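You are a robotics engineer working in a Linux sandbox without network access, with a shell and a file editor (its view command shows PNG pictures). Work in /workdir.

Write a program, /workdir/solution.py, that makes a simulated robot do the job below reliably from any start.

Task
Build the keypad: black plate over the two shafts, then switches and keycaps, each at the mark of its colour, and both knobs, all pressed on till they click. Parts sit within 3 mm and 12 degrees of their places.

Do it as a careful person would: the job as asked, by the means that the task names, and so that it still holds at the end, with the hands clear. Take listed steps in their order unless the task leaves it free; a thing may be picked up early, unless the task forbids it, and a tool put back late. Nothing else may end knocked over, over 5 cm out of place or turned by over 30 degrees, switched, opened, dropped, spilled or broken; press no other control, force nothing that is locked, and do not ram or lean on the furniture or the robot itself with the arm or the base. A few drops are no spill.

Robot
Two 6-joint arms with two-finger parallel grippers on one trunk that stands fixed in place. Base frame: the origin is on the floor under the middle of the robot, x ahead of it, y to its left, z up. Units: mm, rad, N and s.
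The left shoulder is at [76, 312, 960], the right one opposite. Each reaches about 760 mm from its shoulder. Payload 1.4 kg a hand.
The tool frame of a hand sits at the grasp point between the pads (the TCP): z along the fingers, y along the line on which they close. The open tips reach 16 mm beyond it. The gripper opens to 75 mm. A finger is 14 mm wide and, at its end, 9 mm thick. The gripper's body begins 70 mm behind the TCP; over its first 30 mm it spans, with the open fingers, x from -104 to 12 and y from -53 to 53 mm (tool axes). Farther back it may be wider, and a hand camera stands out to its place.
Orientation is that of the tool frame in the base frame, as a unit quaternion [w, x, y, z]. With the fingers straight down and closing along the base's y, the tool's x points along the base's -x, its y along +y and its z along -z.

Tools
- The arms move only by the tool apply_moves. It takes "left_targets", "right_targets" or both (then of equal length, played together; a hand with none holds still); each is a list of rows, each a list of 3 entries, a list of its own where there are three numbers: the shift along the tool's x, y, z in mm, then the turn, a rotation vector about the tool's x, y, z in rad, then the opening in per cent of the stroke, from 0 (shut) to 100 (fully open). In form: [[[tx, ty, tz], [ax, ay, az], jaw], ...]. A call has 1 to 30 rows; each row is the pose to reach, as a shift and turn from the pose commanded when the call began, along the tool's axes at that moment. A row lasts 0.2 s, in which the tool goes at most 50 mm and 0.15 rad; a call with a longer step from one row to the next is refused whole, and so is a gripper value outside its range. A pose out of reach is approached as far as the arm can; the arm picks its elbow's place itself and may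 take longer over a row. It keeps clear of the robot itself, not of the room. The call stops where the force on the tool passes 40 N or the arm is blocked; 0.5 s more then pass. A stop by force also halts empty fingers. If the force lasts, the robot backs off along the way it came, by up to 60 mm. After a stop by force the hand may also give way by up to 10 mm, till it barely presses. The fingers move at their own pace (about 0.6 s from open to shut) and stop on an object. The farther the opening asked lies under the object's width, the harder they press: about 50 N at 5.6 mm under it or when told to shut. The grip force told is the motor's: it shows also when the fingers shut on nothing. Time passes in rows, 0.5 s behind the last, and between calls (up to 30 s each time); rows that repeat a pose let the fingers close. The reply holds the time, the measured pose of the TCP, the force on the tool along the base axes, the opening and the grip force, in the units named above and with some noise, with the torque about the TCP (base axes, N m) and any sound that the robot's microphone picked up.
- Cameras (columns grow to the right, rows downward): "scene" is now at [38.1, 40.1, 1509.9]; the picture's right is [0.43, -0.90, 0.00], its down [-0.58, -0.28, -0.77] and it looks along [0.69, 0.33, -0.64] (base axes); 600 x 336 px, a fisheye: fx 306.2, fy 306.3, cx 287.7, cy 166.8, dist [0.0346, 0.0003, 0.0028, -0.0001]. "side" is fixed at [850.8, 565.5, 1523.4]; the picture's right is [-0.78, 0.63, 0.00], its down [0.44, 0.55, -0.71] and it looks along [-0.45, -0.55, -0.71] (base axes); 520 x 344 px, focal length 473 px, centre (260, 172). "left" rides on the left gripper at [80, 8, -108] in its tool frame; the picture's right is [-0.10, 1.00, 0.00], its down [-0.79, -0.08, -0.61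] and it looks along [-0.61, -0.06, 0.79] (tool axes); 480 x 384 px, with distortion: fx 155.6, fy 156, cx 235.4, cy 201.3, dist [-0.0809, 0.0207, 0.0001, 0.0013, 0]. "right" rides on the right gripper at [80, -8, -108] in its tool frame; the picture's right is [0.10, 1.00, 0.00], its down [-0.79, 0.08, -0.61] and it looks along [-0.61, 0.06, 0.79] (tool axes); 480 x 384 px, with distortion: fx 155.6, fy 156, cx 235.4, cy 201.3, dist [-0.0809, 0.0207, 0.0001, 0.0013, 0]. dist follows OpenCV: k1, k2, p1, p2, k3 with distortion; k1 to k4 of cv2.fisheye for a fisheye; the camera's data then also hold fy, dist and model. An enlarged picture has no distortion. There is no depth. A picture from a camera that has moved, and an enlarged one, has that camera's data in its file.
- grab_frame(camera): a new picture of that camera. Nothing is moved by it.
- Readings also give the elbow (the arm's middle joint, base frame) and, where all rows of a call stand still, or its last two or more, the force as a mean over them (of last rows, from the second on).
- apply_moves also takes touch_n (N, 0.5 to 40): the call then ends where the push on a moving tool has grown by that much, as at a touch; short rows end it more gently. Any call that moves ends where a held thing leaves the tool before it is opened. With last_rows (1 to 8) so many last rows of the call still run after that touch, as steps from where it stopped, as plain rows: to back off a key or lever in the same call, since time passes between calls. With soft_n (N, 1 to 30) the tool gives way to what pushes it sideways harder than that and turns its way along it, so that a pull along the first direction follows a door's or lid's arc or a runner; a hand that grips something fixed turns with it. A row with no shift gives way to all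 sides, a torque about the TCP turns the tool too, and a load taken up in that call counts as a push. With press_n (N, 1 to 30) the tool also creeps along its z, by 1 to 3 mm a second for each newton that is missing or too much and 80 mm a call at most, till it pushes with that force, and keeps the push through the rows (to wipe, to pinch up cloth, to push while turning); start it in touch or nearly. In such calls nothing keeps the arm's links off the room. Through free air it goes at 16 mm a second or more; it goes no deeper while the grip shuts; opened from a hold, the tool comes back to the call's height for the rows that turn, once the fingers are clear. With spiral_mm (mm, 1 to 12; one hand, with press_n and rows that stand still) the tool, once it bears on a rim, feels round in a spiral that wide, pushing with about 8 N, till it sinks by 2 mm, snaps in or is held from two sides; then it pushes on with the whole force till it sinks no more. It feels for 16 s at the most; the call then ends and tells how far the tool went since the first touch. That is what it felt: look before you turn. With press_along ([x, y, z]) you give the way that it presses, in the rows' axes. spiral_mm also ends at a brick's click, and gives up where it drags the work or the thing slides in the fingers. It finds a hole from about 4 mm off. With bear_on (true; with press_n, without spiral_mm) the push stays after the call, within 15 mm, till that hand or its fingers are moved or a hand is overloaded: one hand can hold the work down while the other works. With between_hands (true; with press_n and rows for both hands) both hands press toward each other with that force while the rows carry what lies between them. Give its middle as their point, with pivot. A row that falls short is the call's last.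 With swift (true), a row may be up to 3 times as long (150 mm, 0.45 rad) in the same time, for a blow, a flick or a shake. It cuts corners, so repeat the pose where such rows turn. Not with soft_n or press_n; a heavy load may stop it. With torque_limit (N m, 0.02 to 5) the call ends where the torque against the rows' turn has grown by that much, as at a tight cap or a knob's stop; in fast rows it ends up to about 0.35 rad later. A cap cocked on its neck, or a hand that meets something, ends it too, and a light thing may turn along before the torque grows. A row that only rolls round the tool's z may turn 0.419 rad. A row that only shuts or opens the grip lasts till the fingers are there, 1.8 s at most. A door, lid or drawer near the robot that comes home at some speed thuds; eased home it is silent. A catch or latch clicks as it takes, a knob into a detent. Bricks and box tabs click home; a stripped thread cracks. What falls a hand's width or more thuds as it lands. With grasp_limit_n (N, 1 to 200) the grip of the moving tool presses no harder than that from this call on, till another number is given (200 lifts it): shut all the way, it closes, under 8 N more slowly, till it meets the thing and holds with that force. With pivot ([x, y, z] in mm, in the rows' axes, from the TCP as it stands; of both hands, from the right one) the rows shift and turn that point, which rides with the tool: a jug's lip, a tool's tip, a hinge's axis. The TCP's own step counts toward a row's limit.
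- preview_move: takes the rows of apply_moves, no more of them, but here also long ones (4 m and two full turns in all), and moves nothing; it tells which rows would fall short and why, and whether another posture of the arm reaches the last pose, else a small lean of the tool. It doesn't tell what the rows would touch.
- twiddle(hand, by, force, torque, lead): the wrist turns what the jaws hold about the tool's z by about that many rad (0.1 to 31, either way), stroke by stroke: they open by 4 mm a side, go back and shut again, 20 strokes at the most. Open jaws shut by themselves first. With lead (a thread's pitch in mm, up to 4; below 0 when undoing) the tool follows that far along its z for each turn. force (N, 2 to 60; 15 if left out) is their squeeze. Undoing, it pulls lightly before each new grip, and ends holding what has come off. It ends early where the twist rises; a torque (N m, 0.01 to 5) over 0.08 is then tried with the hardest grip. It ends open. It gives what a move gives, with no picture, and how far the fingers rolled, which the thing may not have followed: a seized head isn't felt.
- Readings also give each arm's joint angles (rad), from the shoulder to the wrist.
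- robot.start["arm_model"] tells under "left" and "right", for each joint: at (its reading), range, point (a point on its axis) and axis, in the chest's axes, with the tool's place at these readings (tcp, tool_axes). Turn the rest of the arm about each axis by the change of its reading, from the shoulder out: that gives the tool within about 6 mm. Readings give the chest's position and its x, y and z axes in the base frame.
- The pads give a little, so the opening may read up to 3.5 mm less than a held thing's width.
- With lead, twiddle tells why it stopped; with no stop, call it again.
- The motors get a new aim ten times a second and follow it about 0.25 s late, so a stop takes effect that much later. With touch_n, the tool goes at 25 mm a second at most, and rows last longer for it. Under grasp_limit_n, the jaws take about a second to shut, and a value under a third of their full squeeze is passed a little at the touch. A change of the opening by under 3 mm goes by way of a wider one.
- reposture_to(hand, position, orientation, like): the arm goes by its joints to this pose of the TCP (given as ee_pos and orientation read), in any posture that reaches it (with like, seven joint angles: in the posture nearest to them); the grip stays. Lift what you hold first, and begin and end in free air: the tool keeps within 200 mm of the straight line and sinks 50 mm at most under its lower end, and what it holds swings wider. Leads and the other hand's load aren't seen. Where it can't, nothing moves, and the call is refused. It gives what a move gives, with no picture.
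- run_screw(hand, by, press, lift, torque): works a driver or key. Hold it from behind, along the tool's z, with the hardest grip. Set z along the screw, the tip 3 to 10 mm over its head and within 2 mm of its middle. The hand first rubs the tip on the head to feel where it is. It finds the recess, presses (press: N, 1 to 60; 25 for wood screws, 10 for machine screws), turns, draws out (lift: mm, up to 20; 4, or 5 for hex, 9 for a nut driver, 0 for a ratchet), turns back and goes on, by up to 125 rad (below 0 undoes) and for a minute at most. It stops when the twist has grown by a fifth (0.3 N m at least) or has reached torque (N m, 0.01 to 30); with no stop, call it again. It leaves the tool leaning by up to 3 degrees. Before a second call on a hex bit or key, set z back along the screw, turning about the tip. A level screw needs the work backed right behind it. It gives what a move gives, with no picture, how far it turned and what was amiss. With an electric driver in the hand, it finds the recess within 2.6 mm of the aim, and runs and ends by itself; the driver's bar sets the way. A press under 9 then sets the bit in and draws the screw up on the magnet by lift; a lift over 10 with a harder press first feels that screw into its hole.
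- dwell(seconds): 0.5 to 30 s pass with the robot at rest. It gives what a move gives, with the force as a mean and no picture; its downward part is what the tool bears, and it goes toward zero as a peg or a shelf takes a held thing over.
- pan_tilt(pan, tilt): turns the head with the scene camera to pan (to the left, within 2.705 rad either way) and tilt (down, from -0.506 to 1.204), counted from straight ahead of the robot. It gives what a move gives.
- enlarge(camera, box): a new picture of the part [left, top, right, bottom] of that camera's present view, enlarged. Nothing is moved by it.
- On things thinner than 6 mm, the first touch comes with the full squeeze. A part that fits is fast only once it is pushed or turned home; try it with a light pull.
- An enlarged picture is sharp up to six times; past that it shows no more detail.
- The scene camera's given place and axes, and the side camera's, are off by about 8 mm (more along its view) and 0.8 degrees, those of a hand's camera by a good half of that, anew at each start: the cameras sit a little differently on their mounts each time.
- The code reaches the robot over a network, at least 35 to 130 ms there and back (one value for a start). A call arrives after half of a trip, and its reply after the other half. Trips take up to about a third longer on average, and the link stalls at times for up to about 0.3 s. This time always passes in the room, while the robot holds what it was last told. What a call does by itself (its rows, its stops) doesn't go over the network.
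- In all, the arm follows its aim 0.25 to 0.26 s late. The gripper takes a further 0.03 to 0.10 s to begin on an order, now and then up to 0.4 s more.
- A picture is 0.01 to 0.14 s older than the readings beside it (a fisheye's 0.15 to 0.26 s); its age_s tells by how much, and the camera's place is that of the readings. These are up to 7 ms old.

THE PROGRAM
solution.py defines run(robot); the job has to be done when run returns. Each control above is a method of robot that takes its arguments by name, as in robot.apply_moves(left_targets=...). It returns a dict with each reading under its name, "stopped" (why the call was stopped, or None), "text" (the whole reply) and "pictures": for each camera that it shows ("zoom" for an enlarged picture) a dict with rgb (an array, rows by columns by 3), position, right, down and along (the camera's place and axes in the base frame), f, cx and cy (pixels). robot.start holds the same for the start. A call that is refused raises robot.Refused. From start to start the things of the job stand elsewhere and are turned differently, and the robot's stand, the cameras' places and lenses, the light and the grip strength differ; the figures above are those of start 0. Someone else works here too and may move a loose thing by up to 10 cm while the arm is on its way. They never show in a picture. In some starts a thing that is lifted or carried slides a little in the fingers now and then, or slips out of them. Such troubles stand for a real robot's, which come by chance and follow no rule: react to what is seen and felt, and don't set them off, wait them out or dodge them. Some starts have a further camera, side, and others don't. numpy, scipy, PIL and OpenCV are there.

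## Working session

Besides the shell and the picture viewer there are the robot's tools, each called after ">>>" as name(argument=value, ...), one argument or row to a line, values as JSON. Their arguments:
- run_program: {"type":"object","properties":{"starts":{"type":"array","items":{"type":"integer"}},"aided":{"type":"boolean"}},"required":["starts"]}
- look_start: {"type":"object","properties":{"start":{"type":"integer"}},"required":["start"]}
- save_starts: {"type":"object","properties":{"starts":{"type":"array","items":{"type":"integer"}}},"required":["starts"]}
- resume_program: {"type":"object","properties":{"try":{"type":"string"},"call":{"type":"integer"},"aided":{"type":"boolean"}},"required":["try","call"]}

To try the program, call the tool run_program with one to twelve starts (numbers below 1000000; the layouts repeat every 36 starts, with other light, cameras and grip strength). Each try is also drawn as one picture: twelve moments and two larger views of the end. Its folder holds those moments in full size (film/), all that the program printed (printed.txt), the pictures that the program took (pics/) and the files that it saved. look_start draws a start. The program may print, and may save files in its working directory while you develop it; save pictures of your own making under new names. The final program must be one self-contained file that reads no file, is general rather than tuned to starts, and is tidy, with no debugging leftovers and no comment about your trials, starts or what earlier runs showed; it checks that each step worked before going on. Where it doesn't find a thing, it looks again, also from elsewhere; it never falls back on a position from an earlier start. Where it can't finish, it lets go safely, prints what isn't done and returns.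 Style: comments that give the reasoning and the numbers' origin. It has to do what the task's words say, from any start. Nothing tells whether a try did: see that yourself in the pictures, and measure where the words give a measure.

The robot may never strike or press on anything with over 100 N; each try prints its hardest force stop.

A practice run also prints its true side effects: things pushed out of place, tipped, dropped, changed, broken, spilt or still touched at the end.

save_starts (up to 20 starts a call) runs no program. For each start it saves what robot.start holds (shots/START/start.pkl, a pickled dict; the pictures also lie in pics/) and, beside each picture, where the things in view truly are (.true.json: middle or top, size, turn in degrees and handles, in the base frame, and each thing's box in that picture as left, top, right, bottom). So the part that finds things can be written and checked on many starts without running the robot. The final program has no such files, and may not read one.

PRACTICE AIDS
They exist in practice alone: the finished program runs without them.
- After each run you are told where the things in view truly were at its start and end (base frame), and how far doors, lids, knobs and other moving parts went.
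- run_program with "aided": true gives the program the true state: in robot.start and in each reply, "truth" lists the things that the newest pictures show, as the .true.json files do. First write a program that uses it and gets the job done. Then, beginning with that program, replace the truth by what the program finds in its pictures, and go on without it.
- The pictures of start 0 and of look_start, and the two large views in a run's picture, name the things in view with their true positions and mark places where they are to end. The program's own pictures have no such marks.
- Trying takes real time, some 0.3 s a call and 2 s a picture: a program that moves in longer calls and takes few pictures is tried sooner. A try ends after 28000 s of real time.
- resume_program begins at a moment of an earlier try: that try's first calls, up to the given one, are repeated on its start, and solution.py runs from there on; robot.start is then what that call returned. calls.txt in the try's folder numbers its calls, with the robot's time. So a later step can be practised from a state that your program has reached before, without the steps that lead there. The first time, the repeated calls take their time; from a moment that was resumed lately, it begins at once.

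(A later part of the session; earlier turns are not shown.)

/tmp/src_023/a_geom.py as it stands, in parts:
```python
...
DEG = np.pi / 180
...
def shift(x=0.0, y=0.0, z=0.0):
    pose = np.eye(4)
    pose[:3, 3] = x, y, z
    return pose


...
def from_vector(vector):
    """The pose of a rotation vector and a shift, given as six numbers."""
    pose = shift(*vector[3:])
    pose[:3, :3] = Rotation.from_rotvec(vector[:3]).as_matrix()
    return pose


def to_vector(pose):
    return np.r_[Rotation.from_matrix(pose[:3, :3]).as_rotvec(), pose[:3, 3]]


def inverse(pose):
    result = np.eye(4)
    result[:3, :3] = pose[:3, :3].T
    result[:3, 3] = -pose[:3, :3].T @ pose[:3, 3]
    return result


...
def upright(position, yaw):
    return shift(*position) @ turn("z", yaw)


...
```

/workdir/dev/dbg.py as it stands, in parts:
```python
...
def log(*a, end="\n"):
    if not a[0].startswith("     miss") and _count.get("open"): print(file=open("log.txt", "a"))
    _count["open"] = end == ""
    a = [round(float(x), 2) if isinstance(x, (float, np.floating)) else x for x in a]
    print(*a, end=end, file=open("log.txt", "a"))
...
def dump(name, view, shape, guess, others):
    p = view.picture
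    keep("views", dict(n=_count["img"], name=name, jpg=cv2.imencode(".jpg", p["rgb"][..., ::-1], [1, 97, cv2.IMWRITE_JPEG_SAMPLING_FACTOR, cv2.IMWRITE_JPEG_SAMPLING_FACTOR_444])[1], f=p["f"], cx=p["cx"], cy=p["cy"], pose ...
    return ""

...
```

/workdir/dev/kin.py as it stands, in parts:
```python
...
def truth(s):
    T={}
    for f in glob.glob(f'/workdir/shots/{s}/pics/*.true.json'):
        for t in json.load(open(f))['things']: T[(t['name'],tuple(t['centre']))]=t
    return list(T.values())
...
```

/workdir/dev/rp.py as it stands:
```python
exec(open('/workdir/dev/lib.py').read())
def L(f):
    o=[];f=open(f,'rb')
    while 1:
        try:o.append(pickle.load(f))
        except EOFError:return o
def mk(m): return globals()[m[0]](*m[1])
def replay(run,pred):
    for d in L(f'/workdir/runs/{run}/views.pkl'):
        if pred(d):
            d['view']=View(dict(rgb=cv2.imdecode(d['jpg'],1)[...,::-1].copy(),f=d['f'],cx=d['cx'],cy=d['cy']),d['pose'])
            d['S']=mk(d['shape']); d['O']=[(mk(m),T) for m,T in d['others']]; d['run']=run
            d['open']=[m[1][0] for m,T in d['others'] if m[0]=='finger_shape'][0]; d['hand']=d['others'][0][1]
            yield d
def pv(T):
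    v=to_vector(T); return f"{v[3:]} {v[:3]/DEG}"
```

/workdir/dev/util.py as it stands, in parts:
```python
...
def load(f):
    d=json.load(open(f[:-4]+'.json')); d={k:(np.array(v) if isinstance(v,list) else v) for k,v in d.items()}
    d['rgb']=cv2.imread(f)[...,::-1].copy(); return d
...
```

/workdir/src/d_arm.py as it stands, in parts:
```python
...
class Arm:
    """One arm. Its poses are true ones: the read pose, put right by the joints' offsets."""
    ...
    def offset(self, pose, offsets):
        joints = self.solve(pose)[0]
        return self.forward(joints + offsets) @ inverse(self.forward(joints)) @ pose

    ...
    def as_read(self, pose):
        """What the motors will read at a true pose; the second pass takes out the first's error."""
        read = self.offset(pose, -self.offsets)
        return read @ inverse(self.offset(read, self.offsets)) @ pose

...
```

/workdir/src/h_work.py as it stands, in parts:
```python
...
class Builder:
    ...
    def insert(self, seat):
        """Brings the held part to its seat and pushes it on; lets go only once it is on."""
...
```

```bash
cd /workdir && cat > dev/t31.py <<'EOF'
# collect (read pose, object in camera frame, true object pose)
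exec(open('/workdir/dev/rp.py').read())
import sys,re; sys.path.insert(0,'dev'); from kin import truth
class Rb: pass
out={}
for run in sys.argv[1:]:
    s=int(run.split('start')[1])%36; T=truth(s); c=[t for t in T if t['name']=='keypad case'][0]
    C=upright([*c['centre'][:2],780],c['yaw']*DEG)@shift(0,7)
    rb=Rb(); rb.start=pickle.load(open(f'shots/{s}/start.pkl','rb')); arms={h:Arm(rb,h) for h in('left','right')}
    Ls=open(f'runs/{run}/log.txt').read().split('\n'); V={d['n']:d for d in L(f'runs/{run}/views.pkl')}
    hand=None; disp={h:np.zeros(3) for h in arms}; nkey=0; tw={}
    for l in Ls:
        if l.startswith('  call'): hand=l.split()[1]
        v=[np.array(x.split(),float) for x in re.findall(r'\[([-0-9. e]*?)\]',l)]
        if l.startswith('cal '): arms[hand].offsets=v[0]*DEG
        if l.startswith('displace'): disp[hand]=v[0]
        if l.startswith('  TOUCH') or l.startswith('  ON'): nkey+=1
        m=re.match(r'(case|part ([a-z ]+?)) \[.*\] ([0-9.]+) (\d+) $',l)
        if m and float(m[3])>.8 and int(m[4]) in V:
            d=V[int(m[4])]; P=from_vector(np.r_[v[1]*DEG,v[0]]); H=d['others'][0][1]; a=arms[hand]
            read=a.as_read(shift(*-disp[hand])@H)
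            if m[1]=='case': true=C; kind='case'
            else:
                if 'plate' in m[2] or P[2,3]>772: continue
                cand=[t for t in T if all(w in t['name'].split() for w in m[2].split()) and 'plate' not in t['name']]
                t=min(cand,key=lambda t:np.hypot(*(np.array(t['centre'][:2])-P[:2,3])))
                if np.hypot(*(np.array(t['centre'][:2])-P[:2,3]))>32: continue
                true=upright([*t['centre'][:2],760],t['yaw']*DEG); kind=m[2]
            out.setdefault((run,hand),[]).append(dict(read=read,inhand=inverse(H)@P,mount=inverse(H)@d['pose'],true=true,kind=kind,n=int(m[4]),after=nkey))
pickle.dump(out,open('/tmp/cal.pkl','wb'))
print({k:len(v) for k,v in out.items()})
EOF
python3 dev/t31.py 022_start34 022_start2 023_start6 023_start24 023_start0 029_start47 029_start63 029_start45 029_start48 029_start65
cat > dev/t32.py <<'EOF'
exec(open('/workdir/dev/rp.py').read())
class Rb: pass
D=pickle.load(open('/tmp/cal.pkl','rb'))
rb=Rb(); rb.start=pickle.load(open('shots/0/start.pkl','rb')); arms={h:Arm(rb,h) for h in('left','right')}
def models(a):
    def keep(read,x):
        P=a.offset(read,x[:6]); P[:3,3]=read[:3,3]; return P
    def wrist(read,x):
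        P=a.offset(read,x[:6]); P[:3,3]=a.offset(read,np.r_[x[:3],0,0,0])[:3,3]; return P
    return dict(A=lambda r,x:a.offset(r,x[:6]), B=lambda r,x:shift(*x[6:9])@a.offset(r,x[:6]), D=lambda r,x:a.offset(r,x[:6])@shift(*x[6:9]),
        E=keep, W=wrist, WB=lambda r,x:shift(*x[6:9])@wrist(r,x), WT=lambda r,x:wrist(r,x)@shift(*x[6:9]), T=lambda r,x:a.offset(r,np.r_[x[:3],0,0,0])@from_vector(np.r_[x[3:6],x[6:9]]))
for (run,h),R in D.items():
    a=arms[h]; seen=[]; R2=[]
    for r in R:
        if r['kind']=='case' and r['after']>6 and run[:3]!='029': continue
        if all(np.linalg.norm((r['read']-q['read'])[:3]*[100,100,100,1])>15 for q in R2): R2.append(r)
    if len(R2)<10: continue
    o=f'{run} {h[0]} {len(R2)}'
    for name,f in models(a).items():
        def res(x):
            E=[]
            for r in R2:
                P=f(r['read'],x)@from_vector(np.r_[x[9:12],0,0,0])@r['inhand'] if False else f(r['read'],x)@r['inhand']
                e=(P-r['true'])[:3,3]; rot=to_vector(inverse(r['true'])@P)[:3]/DEG*np.array([1,1,.3]) if r['kind']=='case' else np.zeros(3)
                E.append(np.r_[e,rot*3])
            return np.array(E)
        sol=least_squares(lambda x:np.r_[res(x).ravel(),x/np.r_[[.05]*6,30,30,30]],np.zeros(9),x_scale=np.r_[[.01]*6,3,3,3],loss='soft_l1',f_scale=3)
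        E=res(sol.x); o+=f' | {name} {np.sqrt((E[:,:3]**2).sum(1).mean()):.1f}/{np.sqrt((E[:,3:5]**2).sum(1).mean())/3:.2f}'
        if name in('B',): ob=f'{sol.x[:6]/DEG} {sol.x[6:]}'
    print(o,ob,flush=True)
EOF
python3 dev/t32.py
```

```text
{('022_start34', 'left'): 6, ('022_start2', 'left'): 6, ('023_start6', 'left'): 121, ('023_start6', 'right'): 20, ('023_start24', 'left'): 192, ('023_start24', 'right'): 25, ('023_start0', 'left'): 134, ('023_start0', 'right'): 6, ('029_start47', 'right'): 97, ('029_start47', 'left'): 26, ('029_start63', 'left'): 99, ('029_start63', 'right'): 15, ('029_start45', 'right'): 51, ('029_start45', 'left'): 89, ('029_start48', 'right'): 86, ('029_start48', 'left'): 29, ('029_start65', 'right'): 119, ('029_start65', 'left'): 29}
023_start6 l 27 | A 3.8/0.23 | B 2.3/0.25 | D 3.5/0.27 | E 8.7/0.40 | W 6.0/0.14 | WB 4.9/0.16 | WT 3.5/0.26 | T 3.7/1.01 [-0.55  0.17 -0.15  2.97  1.55 -3.63] [10.74  1.45 -1.7 ]
023_start24 l 33 | A 3.0/0.37 | B 2.4/0.28 | D 3.0/0.32 | E 8.1/0.42 | W 3.2/0.26 | WB 2.8/0.26 | WT 3.1/0.27 | T 3.3/1.09 [ 0.04  0.99 -0.23  1.56  1.86 -0.56] [ 3.74 -3.4   4.01]
023_start0 l 29 | A 2.7/0.25 | B 1.9/0.18 | D 2.5/0.21 | E 5.2/0.25 | W 3.2/0.14 | WB 2.8/0.14 | WT 2.7/0.13 | T 2.7/0.46 [ 0.28  0.79 -0.69  1.5   0.27  2.89] [ 3.63 -3.62  1.61]
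029_start47 r 35 | A 2.7/0.43 | B 1.9/0.33 | D 2.5/0.36 | E 10.7/0.46 | W 3.0/0.32 | WB 2.8/0.30 | WT 2.8/0.32 | T 3.0/0.62 [-0.81  0.47 -0.75  3.58  1.31  4.6 ] [ 9.97 -4.04 -2.7 ]
029_start47 l 15 | A 2.2/0.27 | B 1.8/0.23 | D 2.1/0.25 | E 3.3/0.26 | W 2.1/0.25 | WB 1.8/0.23 | WT 1.8/0.22 | T 2.2/0.71 [-0.55  0.6   0.86 -0.64  1.65  1.68] [ 2.83 -1.21  7.49]
029_start63 l 46 | A 2.6/0.45 | B 1.5/0.18 | D 2.5/0.32 | E 3.8/0.30 | W 1.7/0.17 | WB 1.4/0.16 | WT 1.5/0.16 | T 2.6/0.92 [-0.27  0.19 -0.04 -2.23  0.9  -1.15] [-9.52  0.88  1.65]
029_start63 r 11 | A 4.0/0.22 | B 1.8/0.23 | D 2.7/0.26 | E 5.6/0.69 | W 3.7/0.25 | WB 2.9/0.24 | WT 2.7/0.29 | T 3.6/1.16 [-0.28  0.85 -1.28 -3.3   1.48 -5.04] [-17.53  -2.56   1.78]
029_start45 r 24 | A 1.7/0.30 | B 1.3/0.28 | D 1.7/0.29 | E 2.9/0.33 | W 2.4/0.28 | WB 2.2/0.28 | WT 1.5/0.29 | T 1.6/0.50 [-0.   -0.13  0.39 -0.97 -0.55  3.99] [-3.   -2.54  0.18]
029_start45 l 33 | A 2.4/0.35 | B 1.8/0.34 | D 2.4/0.36 | E 7.1/0.49 | W 3.2/0.34 | WB 2.8/0.36 | WT 2.4/0.34 | T 2.8/1.24 [-0.49  0.63  0.14 -2.27  1.36  1.64] [-6.57 -1.83  3.79]
029_start48 r 30 | A 1.7/0.22 | B 1.6/0.20 | D 1.7/0.21 | E 2.8/0.21 | W 1.6/0.20 | WB 1.6/0.20 | WT 1.5/0.20 | T 1.5/0.30 [-0.28  0.35 -0.47  0.05 -0.61 -1.08] [-3.15  3.07 -1.51]
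029_start48 l 18 | A 1.9/0.32 | B 1.7/0.29 | D 1.7/0.30 | E 4.0/0.42 | W 2.1/0.29 | WB 1.8/0.29 | WT 1.7/0.29 | T 1.8/0.35 [-0.22  0.93 -0.25  0.73  0.47 -1.43] [3.24 1.82 5.36]
029_start65 r 34 | A 1.9/0.24 | B 1.4/0.19 | D 1.7/0.25 | E 2.1/0.20 | W 1.8/0.20 | WB 1.7/0.20 | WT 1.5/0.18 | T 1.6/0.64 [ 0.13 -0.2  -0.06 -0.83 -1.13  3.12] [-4.69 -0.8  -1.07]
029_start65 l 16 | A 2.9/0.42 | B 2.1/0.37 | D 2.8/0.36 | E 8.3/0.49 | W 2.7/0.34 | WB 1.9/0.35 | WT 2.5/0.33 | T 2.8/0.60 [-0.64  1.04  1.02 -0.01  1.15  1.71] [ 9.42 -0.36  8.3 ]
```

```bash
cd /workdir; ls; ls src dev; wc -l src/*.py; cat src/a_geom.py src/b_shapes.py
```

```text
dev
pics
runs
shots
solution.py
src
start0
dev:
a.png
b.png
base.py
base2.py
build.py
dbg.py
ed.py
kin.py
lg.sh
lib.py
m.py
m_scene.png
m_side.png
mont.py
plot.py
poses.pkl
rp.py
s.sh
t1.py
t10.py
t11.pkl
t11.py
t12.py
t13.py
t14.py
t15.py
t16.py
t17.py
t18.py
t19.py
t2.py
t20.py
t21.py
t22.py
t23.py
t24.py
t25.py
t26.py
t27.py
t28.py
t29.py
t3.py
t30.py
t31.py
t32.py
t4.py
t5.py
t6.py
t7.py
t8.py
t9.py
tab.py
util.py
x1.py
x10.py
x2.py
x3.py
x4.py
x5.py
x6.py
x7.py
x8.py
x9.py

src:
a_geom.py
b_shapes.py
c_vision.py
d_arm.py
e_survey.py
f_bench.py
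g_plan.py
h_work.py
  103 src/a_geom.py
  189 src/b_shapes.py
  215 src/c_vision.py
  280 src/d_arm.py
   76 src/e_survey.py
  130 src/f_bench.py
  167 src/g_plan.py
  623 src/h_work.py
 1783 total
"""Builds the keypad: plate, four switches, four keycaps and two knobs, in that order.

The head camera finds the things to about a centimetre. All finer work goes by the
camera on the hand: wire models of the parts are fitted to the edges in its pictures,
so a held part and its seat are measured in one frame, whatever the motors read.

Poses are 4 x 4 matrices; lengths are in mm, angles in rad, forces in N.
"""
import functools
import itertools

import cv2
import numpy as np
from scipy.ndimage import map_coordinates
from scipy.optimize import least_squares
from scipy.spatial import ConvexHull
from scipy.spatial.transform import Rotation

DEG = np.pi / 180
UP = np.array([0.0, 0.0, 1.0])


class Setback(Exception):
    """A step did not work out; the caller looks again and tries anew."""


# ------------------------------------------------------------------ poses

def shift(x=0.0, y=0.0, z=0.0):
    pose = np.eye(4)
    pose[:3, 3] = x, y, z
    return pose


def turn(axis, angle):
    i, j = {"x": (1, 2), "y": (2, 0), "z": (0, 1)}[axis]
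    pose = np.eye(4)
    pose[i, i] = pose[j, j] = np.cos(angle)
    pose[j, i], pose[i, j] = np.sin(angle), -np.sin(angle)
    return pose


def from_vector(vector):
    """The pose of a rotation vector and a shift, given as six numbers."""
    pose = shift(*vector[3:])
    pose[:3, :3] = Rotation.from_rotvec(vector[:3]).as_matrix()
    return pose


def to_vector(pose):
    return np.r_[Rotation.from_matrix(pose[:3, :3]).as_rotvec(), pose[:3, 3]]


def inverse(pose):
    result = np.eye(4)
    result[:3, :3] = pose[:3, :3].T
    result[:3, 3] = -pose[:3, :3].T @ pose[:3, 3]
    return result


def carry(pose, points):
    return np.asarray(points, float) @ pose[:3, :3].T + pose[:3, 3]


def unit(vectors):
    return vectors / (np.linalg.norm(vectors, axis=-1, keepdims=True) + 1e-12)


def wrap(angle, period=2 * np.pi):
    return (angle + period / 2) % period - period / 2


def yaw_of(pose):
    return np.arctan2(pose[1, 0], pose[0, 0])


def lean_of(pose):
    return np.arccos(np.clip(pose[2, 2], -1, 1))


def upright(position, yaw):
    return shift(*position) @ turn("z", yaw)


def level_off(pose):
    return upright(pose[:3, 3], yaw_of(pose))


def distance(first, second):
    """Between two poses, seen from above."""
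    return np.linalg.norm(first[:2, 3] - second[:2, 3])


def straight(start, goal, pace):
    """Poses on the straight way to goal, pace mm and 0.1 rad apart at the most."""
    way = to_vector(inverse(start) @ goal)
    count = int(np.ceil(max(np.linalg.norm(way[3:]) / pace, np.linalg.norm(way[:3]) / 0.1, 1e-3)))
    return [start @ from_vector(way * part) for part in np.linspace(0, 1, count + 1)[1:]]


def box_corners(low, high):
    return np.array(list(itertools.product(*zip(low, high))), float)


# ------------------------------------------------------------------ the things

COLOURS = ("red", "yellow", "green", "blue")

# Sizes as measured in enlarged pictures. The case's frame lies in its top face, in the
# middle of the row of sockets; a part's frame lies in the middle of its underside.
CASE_HEIGHT = 20.0
CASE_LOW, CASE_HIGH = (-98.0, -40.0, -CASE_HEIGHT), (98.0, 26.0, 0.0)
SOCKET_X = (-42.0, -14.0, 14.0, 42.0)
SHAFT_X = (-76.0, 76.0)
MARK_Y = -29.0
COLLAR = 4.5


class Shape:
    """Convex blocks, and points along their edges at which pictures are searched."""

    def __init__(self, glossy=False):
        self.glossy = glossy
        self.blocks, self.paints, self.corners = [], [], np.zeros((0, 3))
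        self.samples = []
        self._edges = None

    def block(self, corners, paint):
        planes = np.unique(ConvexHull(corners).equations.round(6), axis=0)
        self.blocks.append(planes)
        self.paints.append(paint)
        self.corners = np.vstack([self.corners, corners])
        return self

    def edge(self, start, end, normals, paint, step):
        """An edge of the last block. It counts where just one of its two faces shows."""
        start, end = np.array(start, float), np.array(end, float)
        count = max(1, round(np.linalg.norm(end - start) / step))
        for part in (np.arange(count) + 0.7) / (count + 0.4):
            self.samples.append((start + part * (end - start), unit(end - start), *normals,
                                 paint, len(self.blocks) - 1))

    def stack(self, levels, paint, step=1.5, x=0.0, sides=4, rims=None, ridge=False):
        """A block through level outlines (z, half length[, half width]), square or round.
        With ridge, the top's rim also counts where the wall under it shows."""
        angles = (np.arange(sides) + 0.5) * 2 * np.pi / sides
        outline = np.c_[np.cos(angles), np.sin(angles)] * (np.sqrt(2) if sides == 4 else 1)
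        rings = np.array([np.c_[outline * half + (x, 0), np.full(sides, z)] for z, *half in levels])
        self.block(rings.reshape(-1, 3), paint)
        if step is None:
            return self
        onward = np.roll(rings, -1, axis=1)
        walls = unit(np.cross((onward - rings)[:-1], rings[1:] - rings[:-1]))
        faces = [np.tile(-UP, (sides, 1)), *walls, np.tile(UP, (sides, 1))]
        for k, i in itertools.product(range(len(rings)), range(sides)):
            if rims is None or k in rims:
                self.edge(rings[k, i], onward[k, i], (faces[k][i], faces[k + 1][i]), paint, step)
            if k < len(walls):
                self.edge(rings[k, i], rings[k + 1, i], (walls[k, i - 1], walls[k, i]), paint, step)
            elif ridge:
                self.edge(rings[k, i], onward[k, i], (faces[k][i] - 0.3 * UP, -UP), "any", step)
        return self

    def patch(self, outline, paint, step, brink=False):
        """A painted area, anticlockwise, on top of the last block. At the block's brink an edge
        does not count where its wall shows as a thin strip, whose foot could be taken for it."""
        for start, end in zip(outline, np.roll(outline, -1, axis=0)):
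            outward = unit(np.cross(end - start, UP))
            self.edge(start, end, (UP, outward if brink else 0.01 * outward - UP), paint, step)
            if brink:
                self.edge(start, end, (outward - 0.3 * UP, -UP), paint, step)
        return self

    @property
    def edges(self):
        if self._edges is None:
            self._edges = [np.array(column) for column in zip(*self.samples)]
        return self._edges


def rectangle(x, y, length, width, z=0.0):
    signs = np.array([(-1, -1), (1, -1), (1, 1), (-1, 1)])
    return np.c_[signs * (length / 2, width / 2) + (x, y), np.full(4, z)]


def circle(radius, z, count=36):
    angles = np.arange(count) * 2 * np.pi / count
    return np.c_[radius * np.cos(angles), radius * np.sin(angles), np.full(count, z)]


@functools.cache
def case_shape(order, marks_only=False):
    shape = Shape().block(box_corners(CASE_LOW, CASE_HIGH), "body")
    for x, colour in zip(SOCKET_X, order):
        shape.patch(rectangle(x, MARK_Y, 19.9, 13.3, 0.3), colour, 3)
    if not marks_only:
        shape.patch(rectangle(0, -7, 196, 66), "pale", 4, brink=True)
    for x in SHAFT_X:
        shape.stack([(0.1, 4.5), (COLLAR, 4.5), (16, 3)], "steel", None, x, 8)
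    return shape


def plate_shape():
    # Its sides mirror what is near, so only the top's rims count.
    shape = Shape().stack([(0, 91.85, 17.85), (3.7, 91.85, 17.85)], "dark", 3, rims=(1,))
    for x in SOCKET_X:
        shape.patch(rectangle(x, 0, 14.8, 14.8, 3.7), "any", 2)
    return shape


def switch_shape(colour):
    shape = Shape(glossy=True).stack([(-0.2, 5.8), (1.5, 6.87), (7, 6.87)], "dark", rims=(0, 1))
    shape.stack([(7, 7.72), (13.8, 7.72), (15.4, 6.35)], colour)
    shape.stack([(15.4, 3.55), (17.3, 3.55)], "pale")
    return shape.stack([(17.3, 2.2), (20, 2.2), (21.25, 1.45)], "pale", rims=(1, 2))


def keycap_shape(colour):
    return Shape(glossy=True).stack([(0, 8.97), (6.6, 9.0), (10.9, 7.35)], colour, ridge=True)


def knob_shape():
    # Its fluted side mirrors the table, so only the top counts.
    shape = Shape().stack([(0, 11), (15, 11), (16, 10.45)], "steel", None, sides=12)
    return shape.patch(circle(10.45, 16), "pale", 2)


class Part:
    """A part, its place on the case, and where it was last seen."""

    # width: between the pads.  turns: how many ways round it fits (24 stands for any).
    # low: of the pads over its underside; a switch's plate level is 6.5 mm up its side.
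    # middle: the height of its painted patch.  depth: of its underside over the case's top
    # when home.  rim: the same when it has missed and stands on a shaft, plate or stem.
    KINDS = {
        # kind:   width, turns, low, middle, depth, rim
        "plate":  (36.0, 2, 0.0, 3.7, 0.0, 16.0),
        "switch": (15.5, 4, 8.0, 11.0, -2.5, 4.0),
        "keycap": (18.0, 4, 1.0, 5.4, 14.5, 18.75),
        "knob":   (22.0, 24, 4.0, 16.0, 5.0, 16.0),
    }

    def __init__(self, kind, x, paint, shape):
        self.kind, self.paint, self.shape = kind, paint, shape
        self.name = f"{paint} {kind}" if paint in COLOURS else kind
        self.width, self.turns, self.low, self.middle, depth, rim = self.KINDS[kind]
        self.seat, self.entry = shift(x, 0, depth), rim - depth
        self.top = shape.corners[:, 2].max()
        self.pose = None
        # Whether it was let go in its seat, and whether it is known to be fast there.
        self.placed = self.home = False

    def turned(self, pose):
        """The poses in which the part looks and fits the same."""
        return [pose @ turn("z", 2 * np.pi * k / self.turns) for k in range(self.turns)]

    def nearest(self, pose, other):
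        """Of those poses, the one that is turned most like the other."""
        if self.kind == "knob":
            return pose @ turn("z", yaw_of(inverse(pose) @ other))
        return max(self.turned(pose), key=lambda option: np.trace(inverse(option) @ other))


def keypad_parts(order):
    """The parts in the order of fitting."""
    return [Part("plate", 0, "dark", plate_shape()),
            *(Part("switch", x, colour, switch_shape(colour)) for x, colour in zip(SOCKET_X, order)),
            *(Part("keycap", x, colour, keycap_shape(colour)) for x, colour in zip(SOCKET_X, order)),
            *(Part("knob", x, "pale", knob_shape()) for x in SHAFT_X)]


# The pads are 14 mm wide and end 16 mm beyond the TCP. The hand's camera shows the fingers
# tapering to a tip 1.8 mm thick at (8, 12) in the tool's x and z; the far edge slopes.
PAD_HALF, PAD_END, PAD_THICK = 7.0, 16.0, 9.0
TIP_X, TIP_Z = 8.0, 11.9


@functools.cache
def finger_shape(opening):
    shape = Shape()
    sections = [(TIP_Z, -3.5, 1.8), (-14.6, -26, 6.4), (-49, -68, 21.5)]
    front = np.array([1.0, 0, 0])
    for side, pair in itertools.product((-1, 1), zip(sections, sections[1:])):
        shape.block(np.vstack([box_corners((back, side * opening / 2, z),
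                                           (TIP_X, side * (opening / 2 + thick), z))
                               for z, back, thick in pair]), "dark")
        start, end = (np.array([TIP_X, side * (opening / 2 + thick), z]) for z, _, thick in pair)
        shape.edge(start, end + (0 if start[2] == TIP_Z else 0.6) * (start - end),
                   (front, unit(side * np.cross(front, end - start))), "dark", 1.5)
        if start[2] == TIP_Z:
            shape.edge(start - (0, side * 1.6, 0), start - (0, side * 0.5, 0), (front, UP), "dark", 0.25)
    return shape
```

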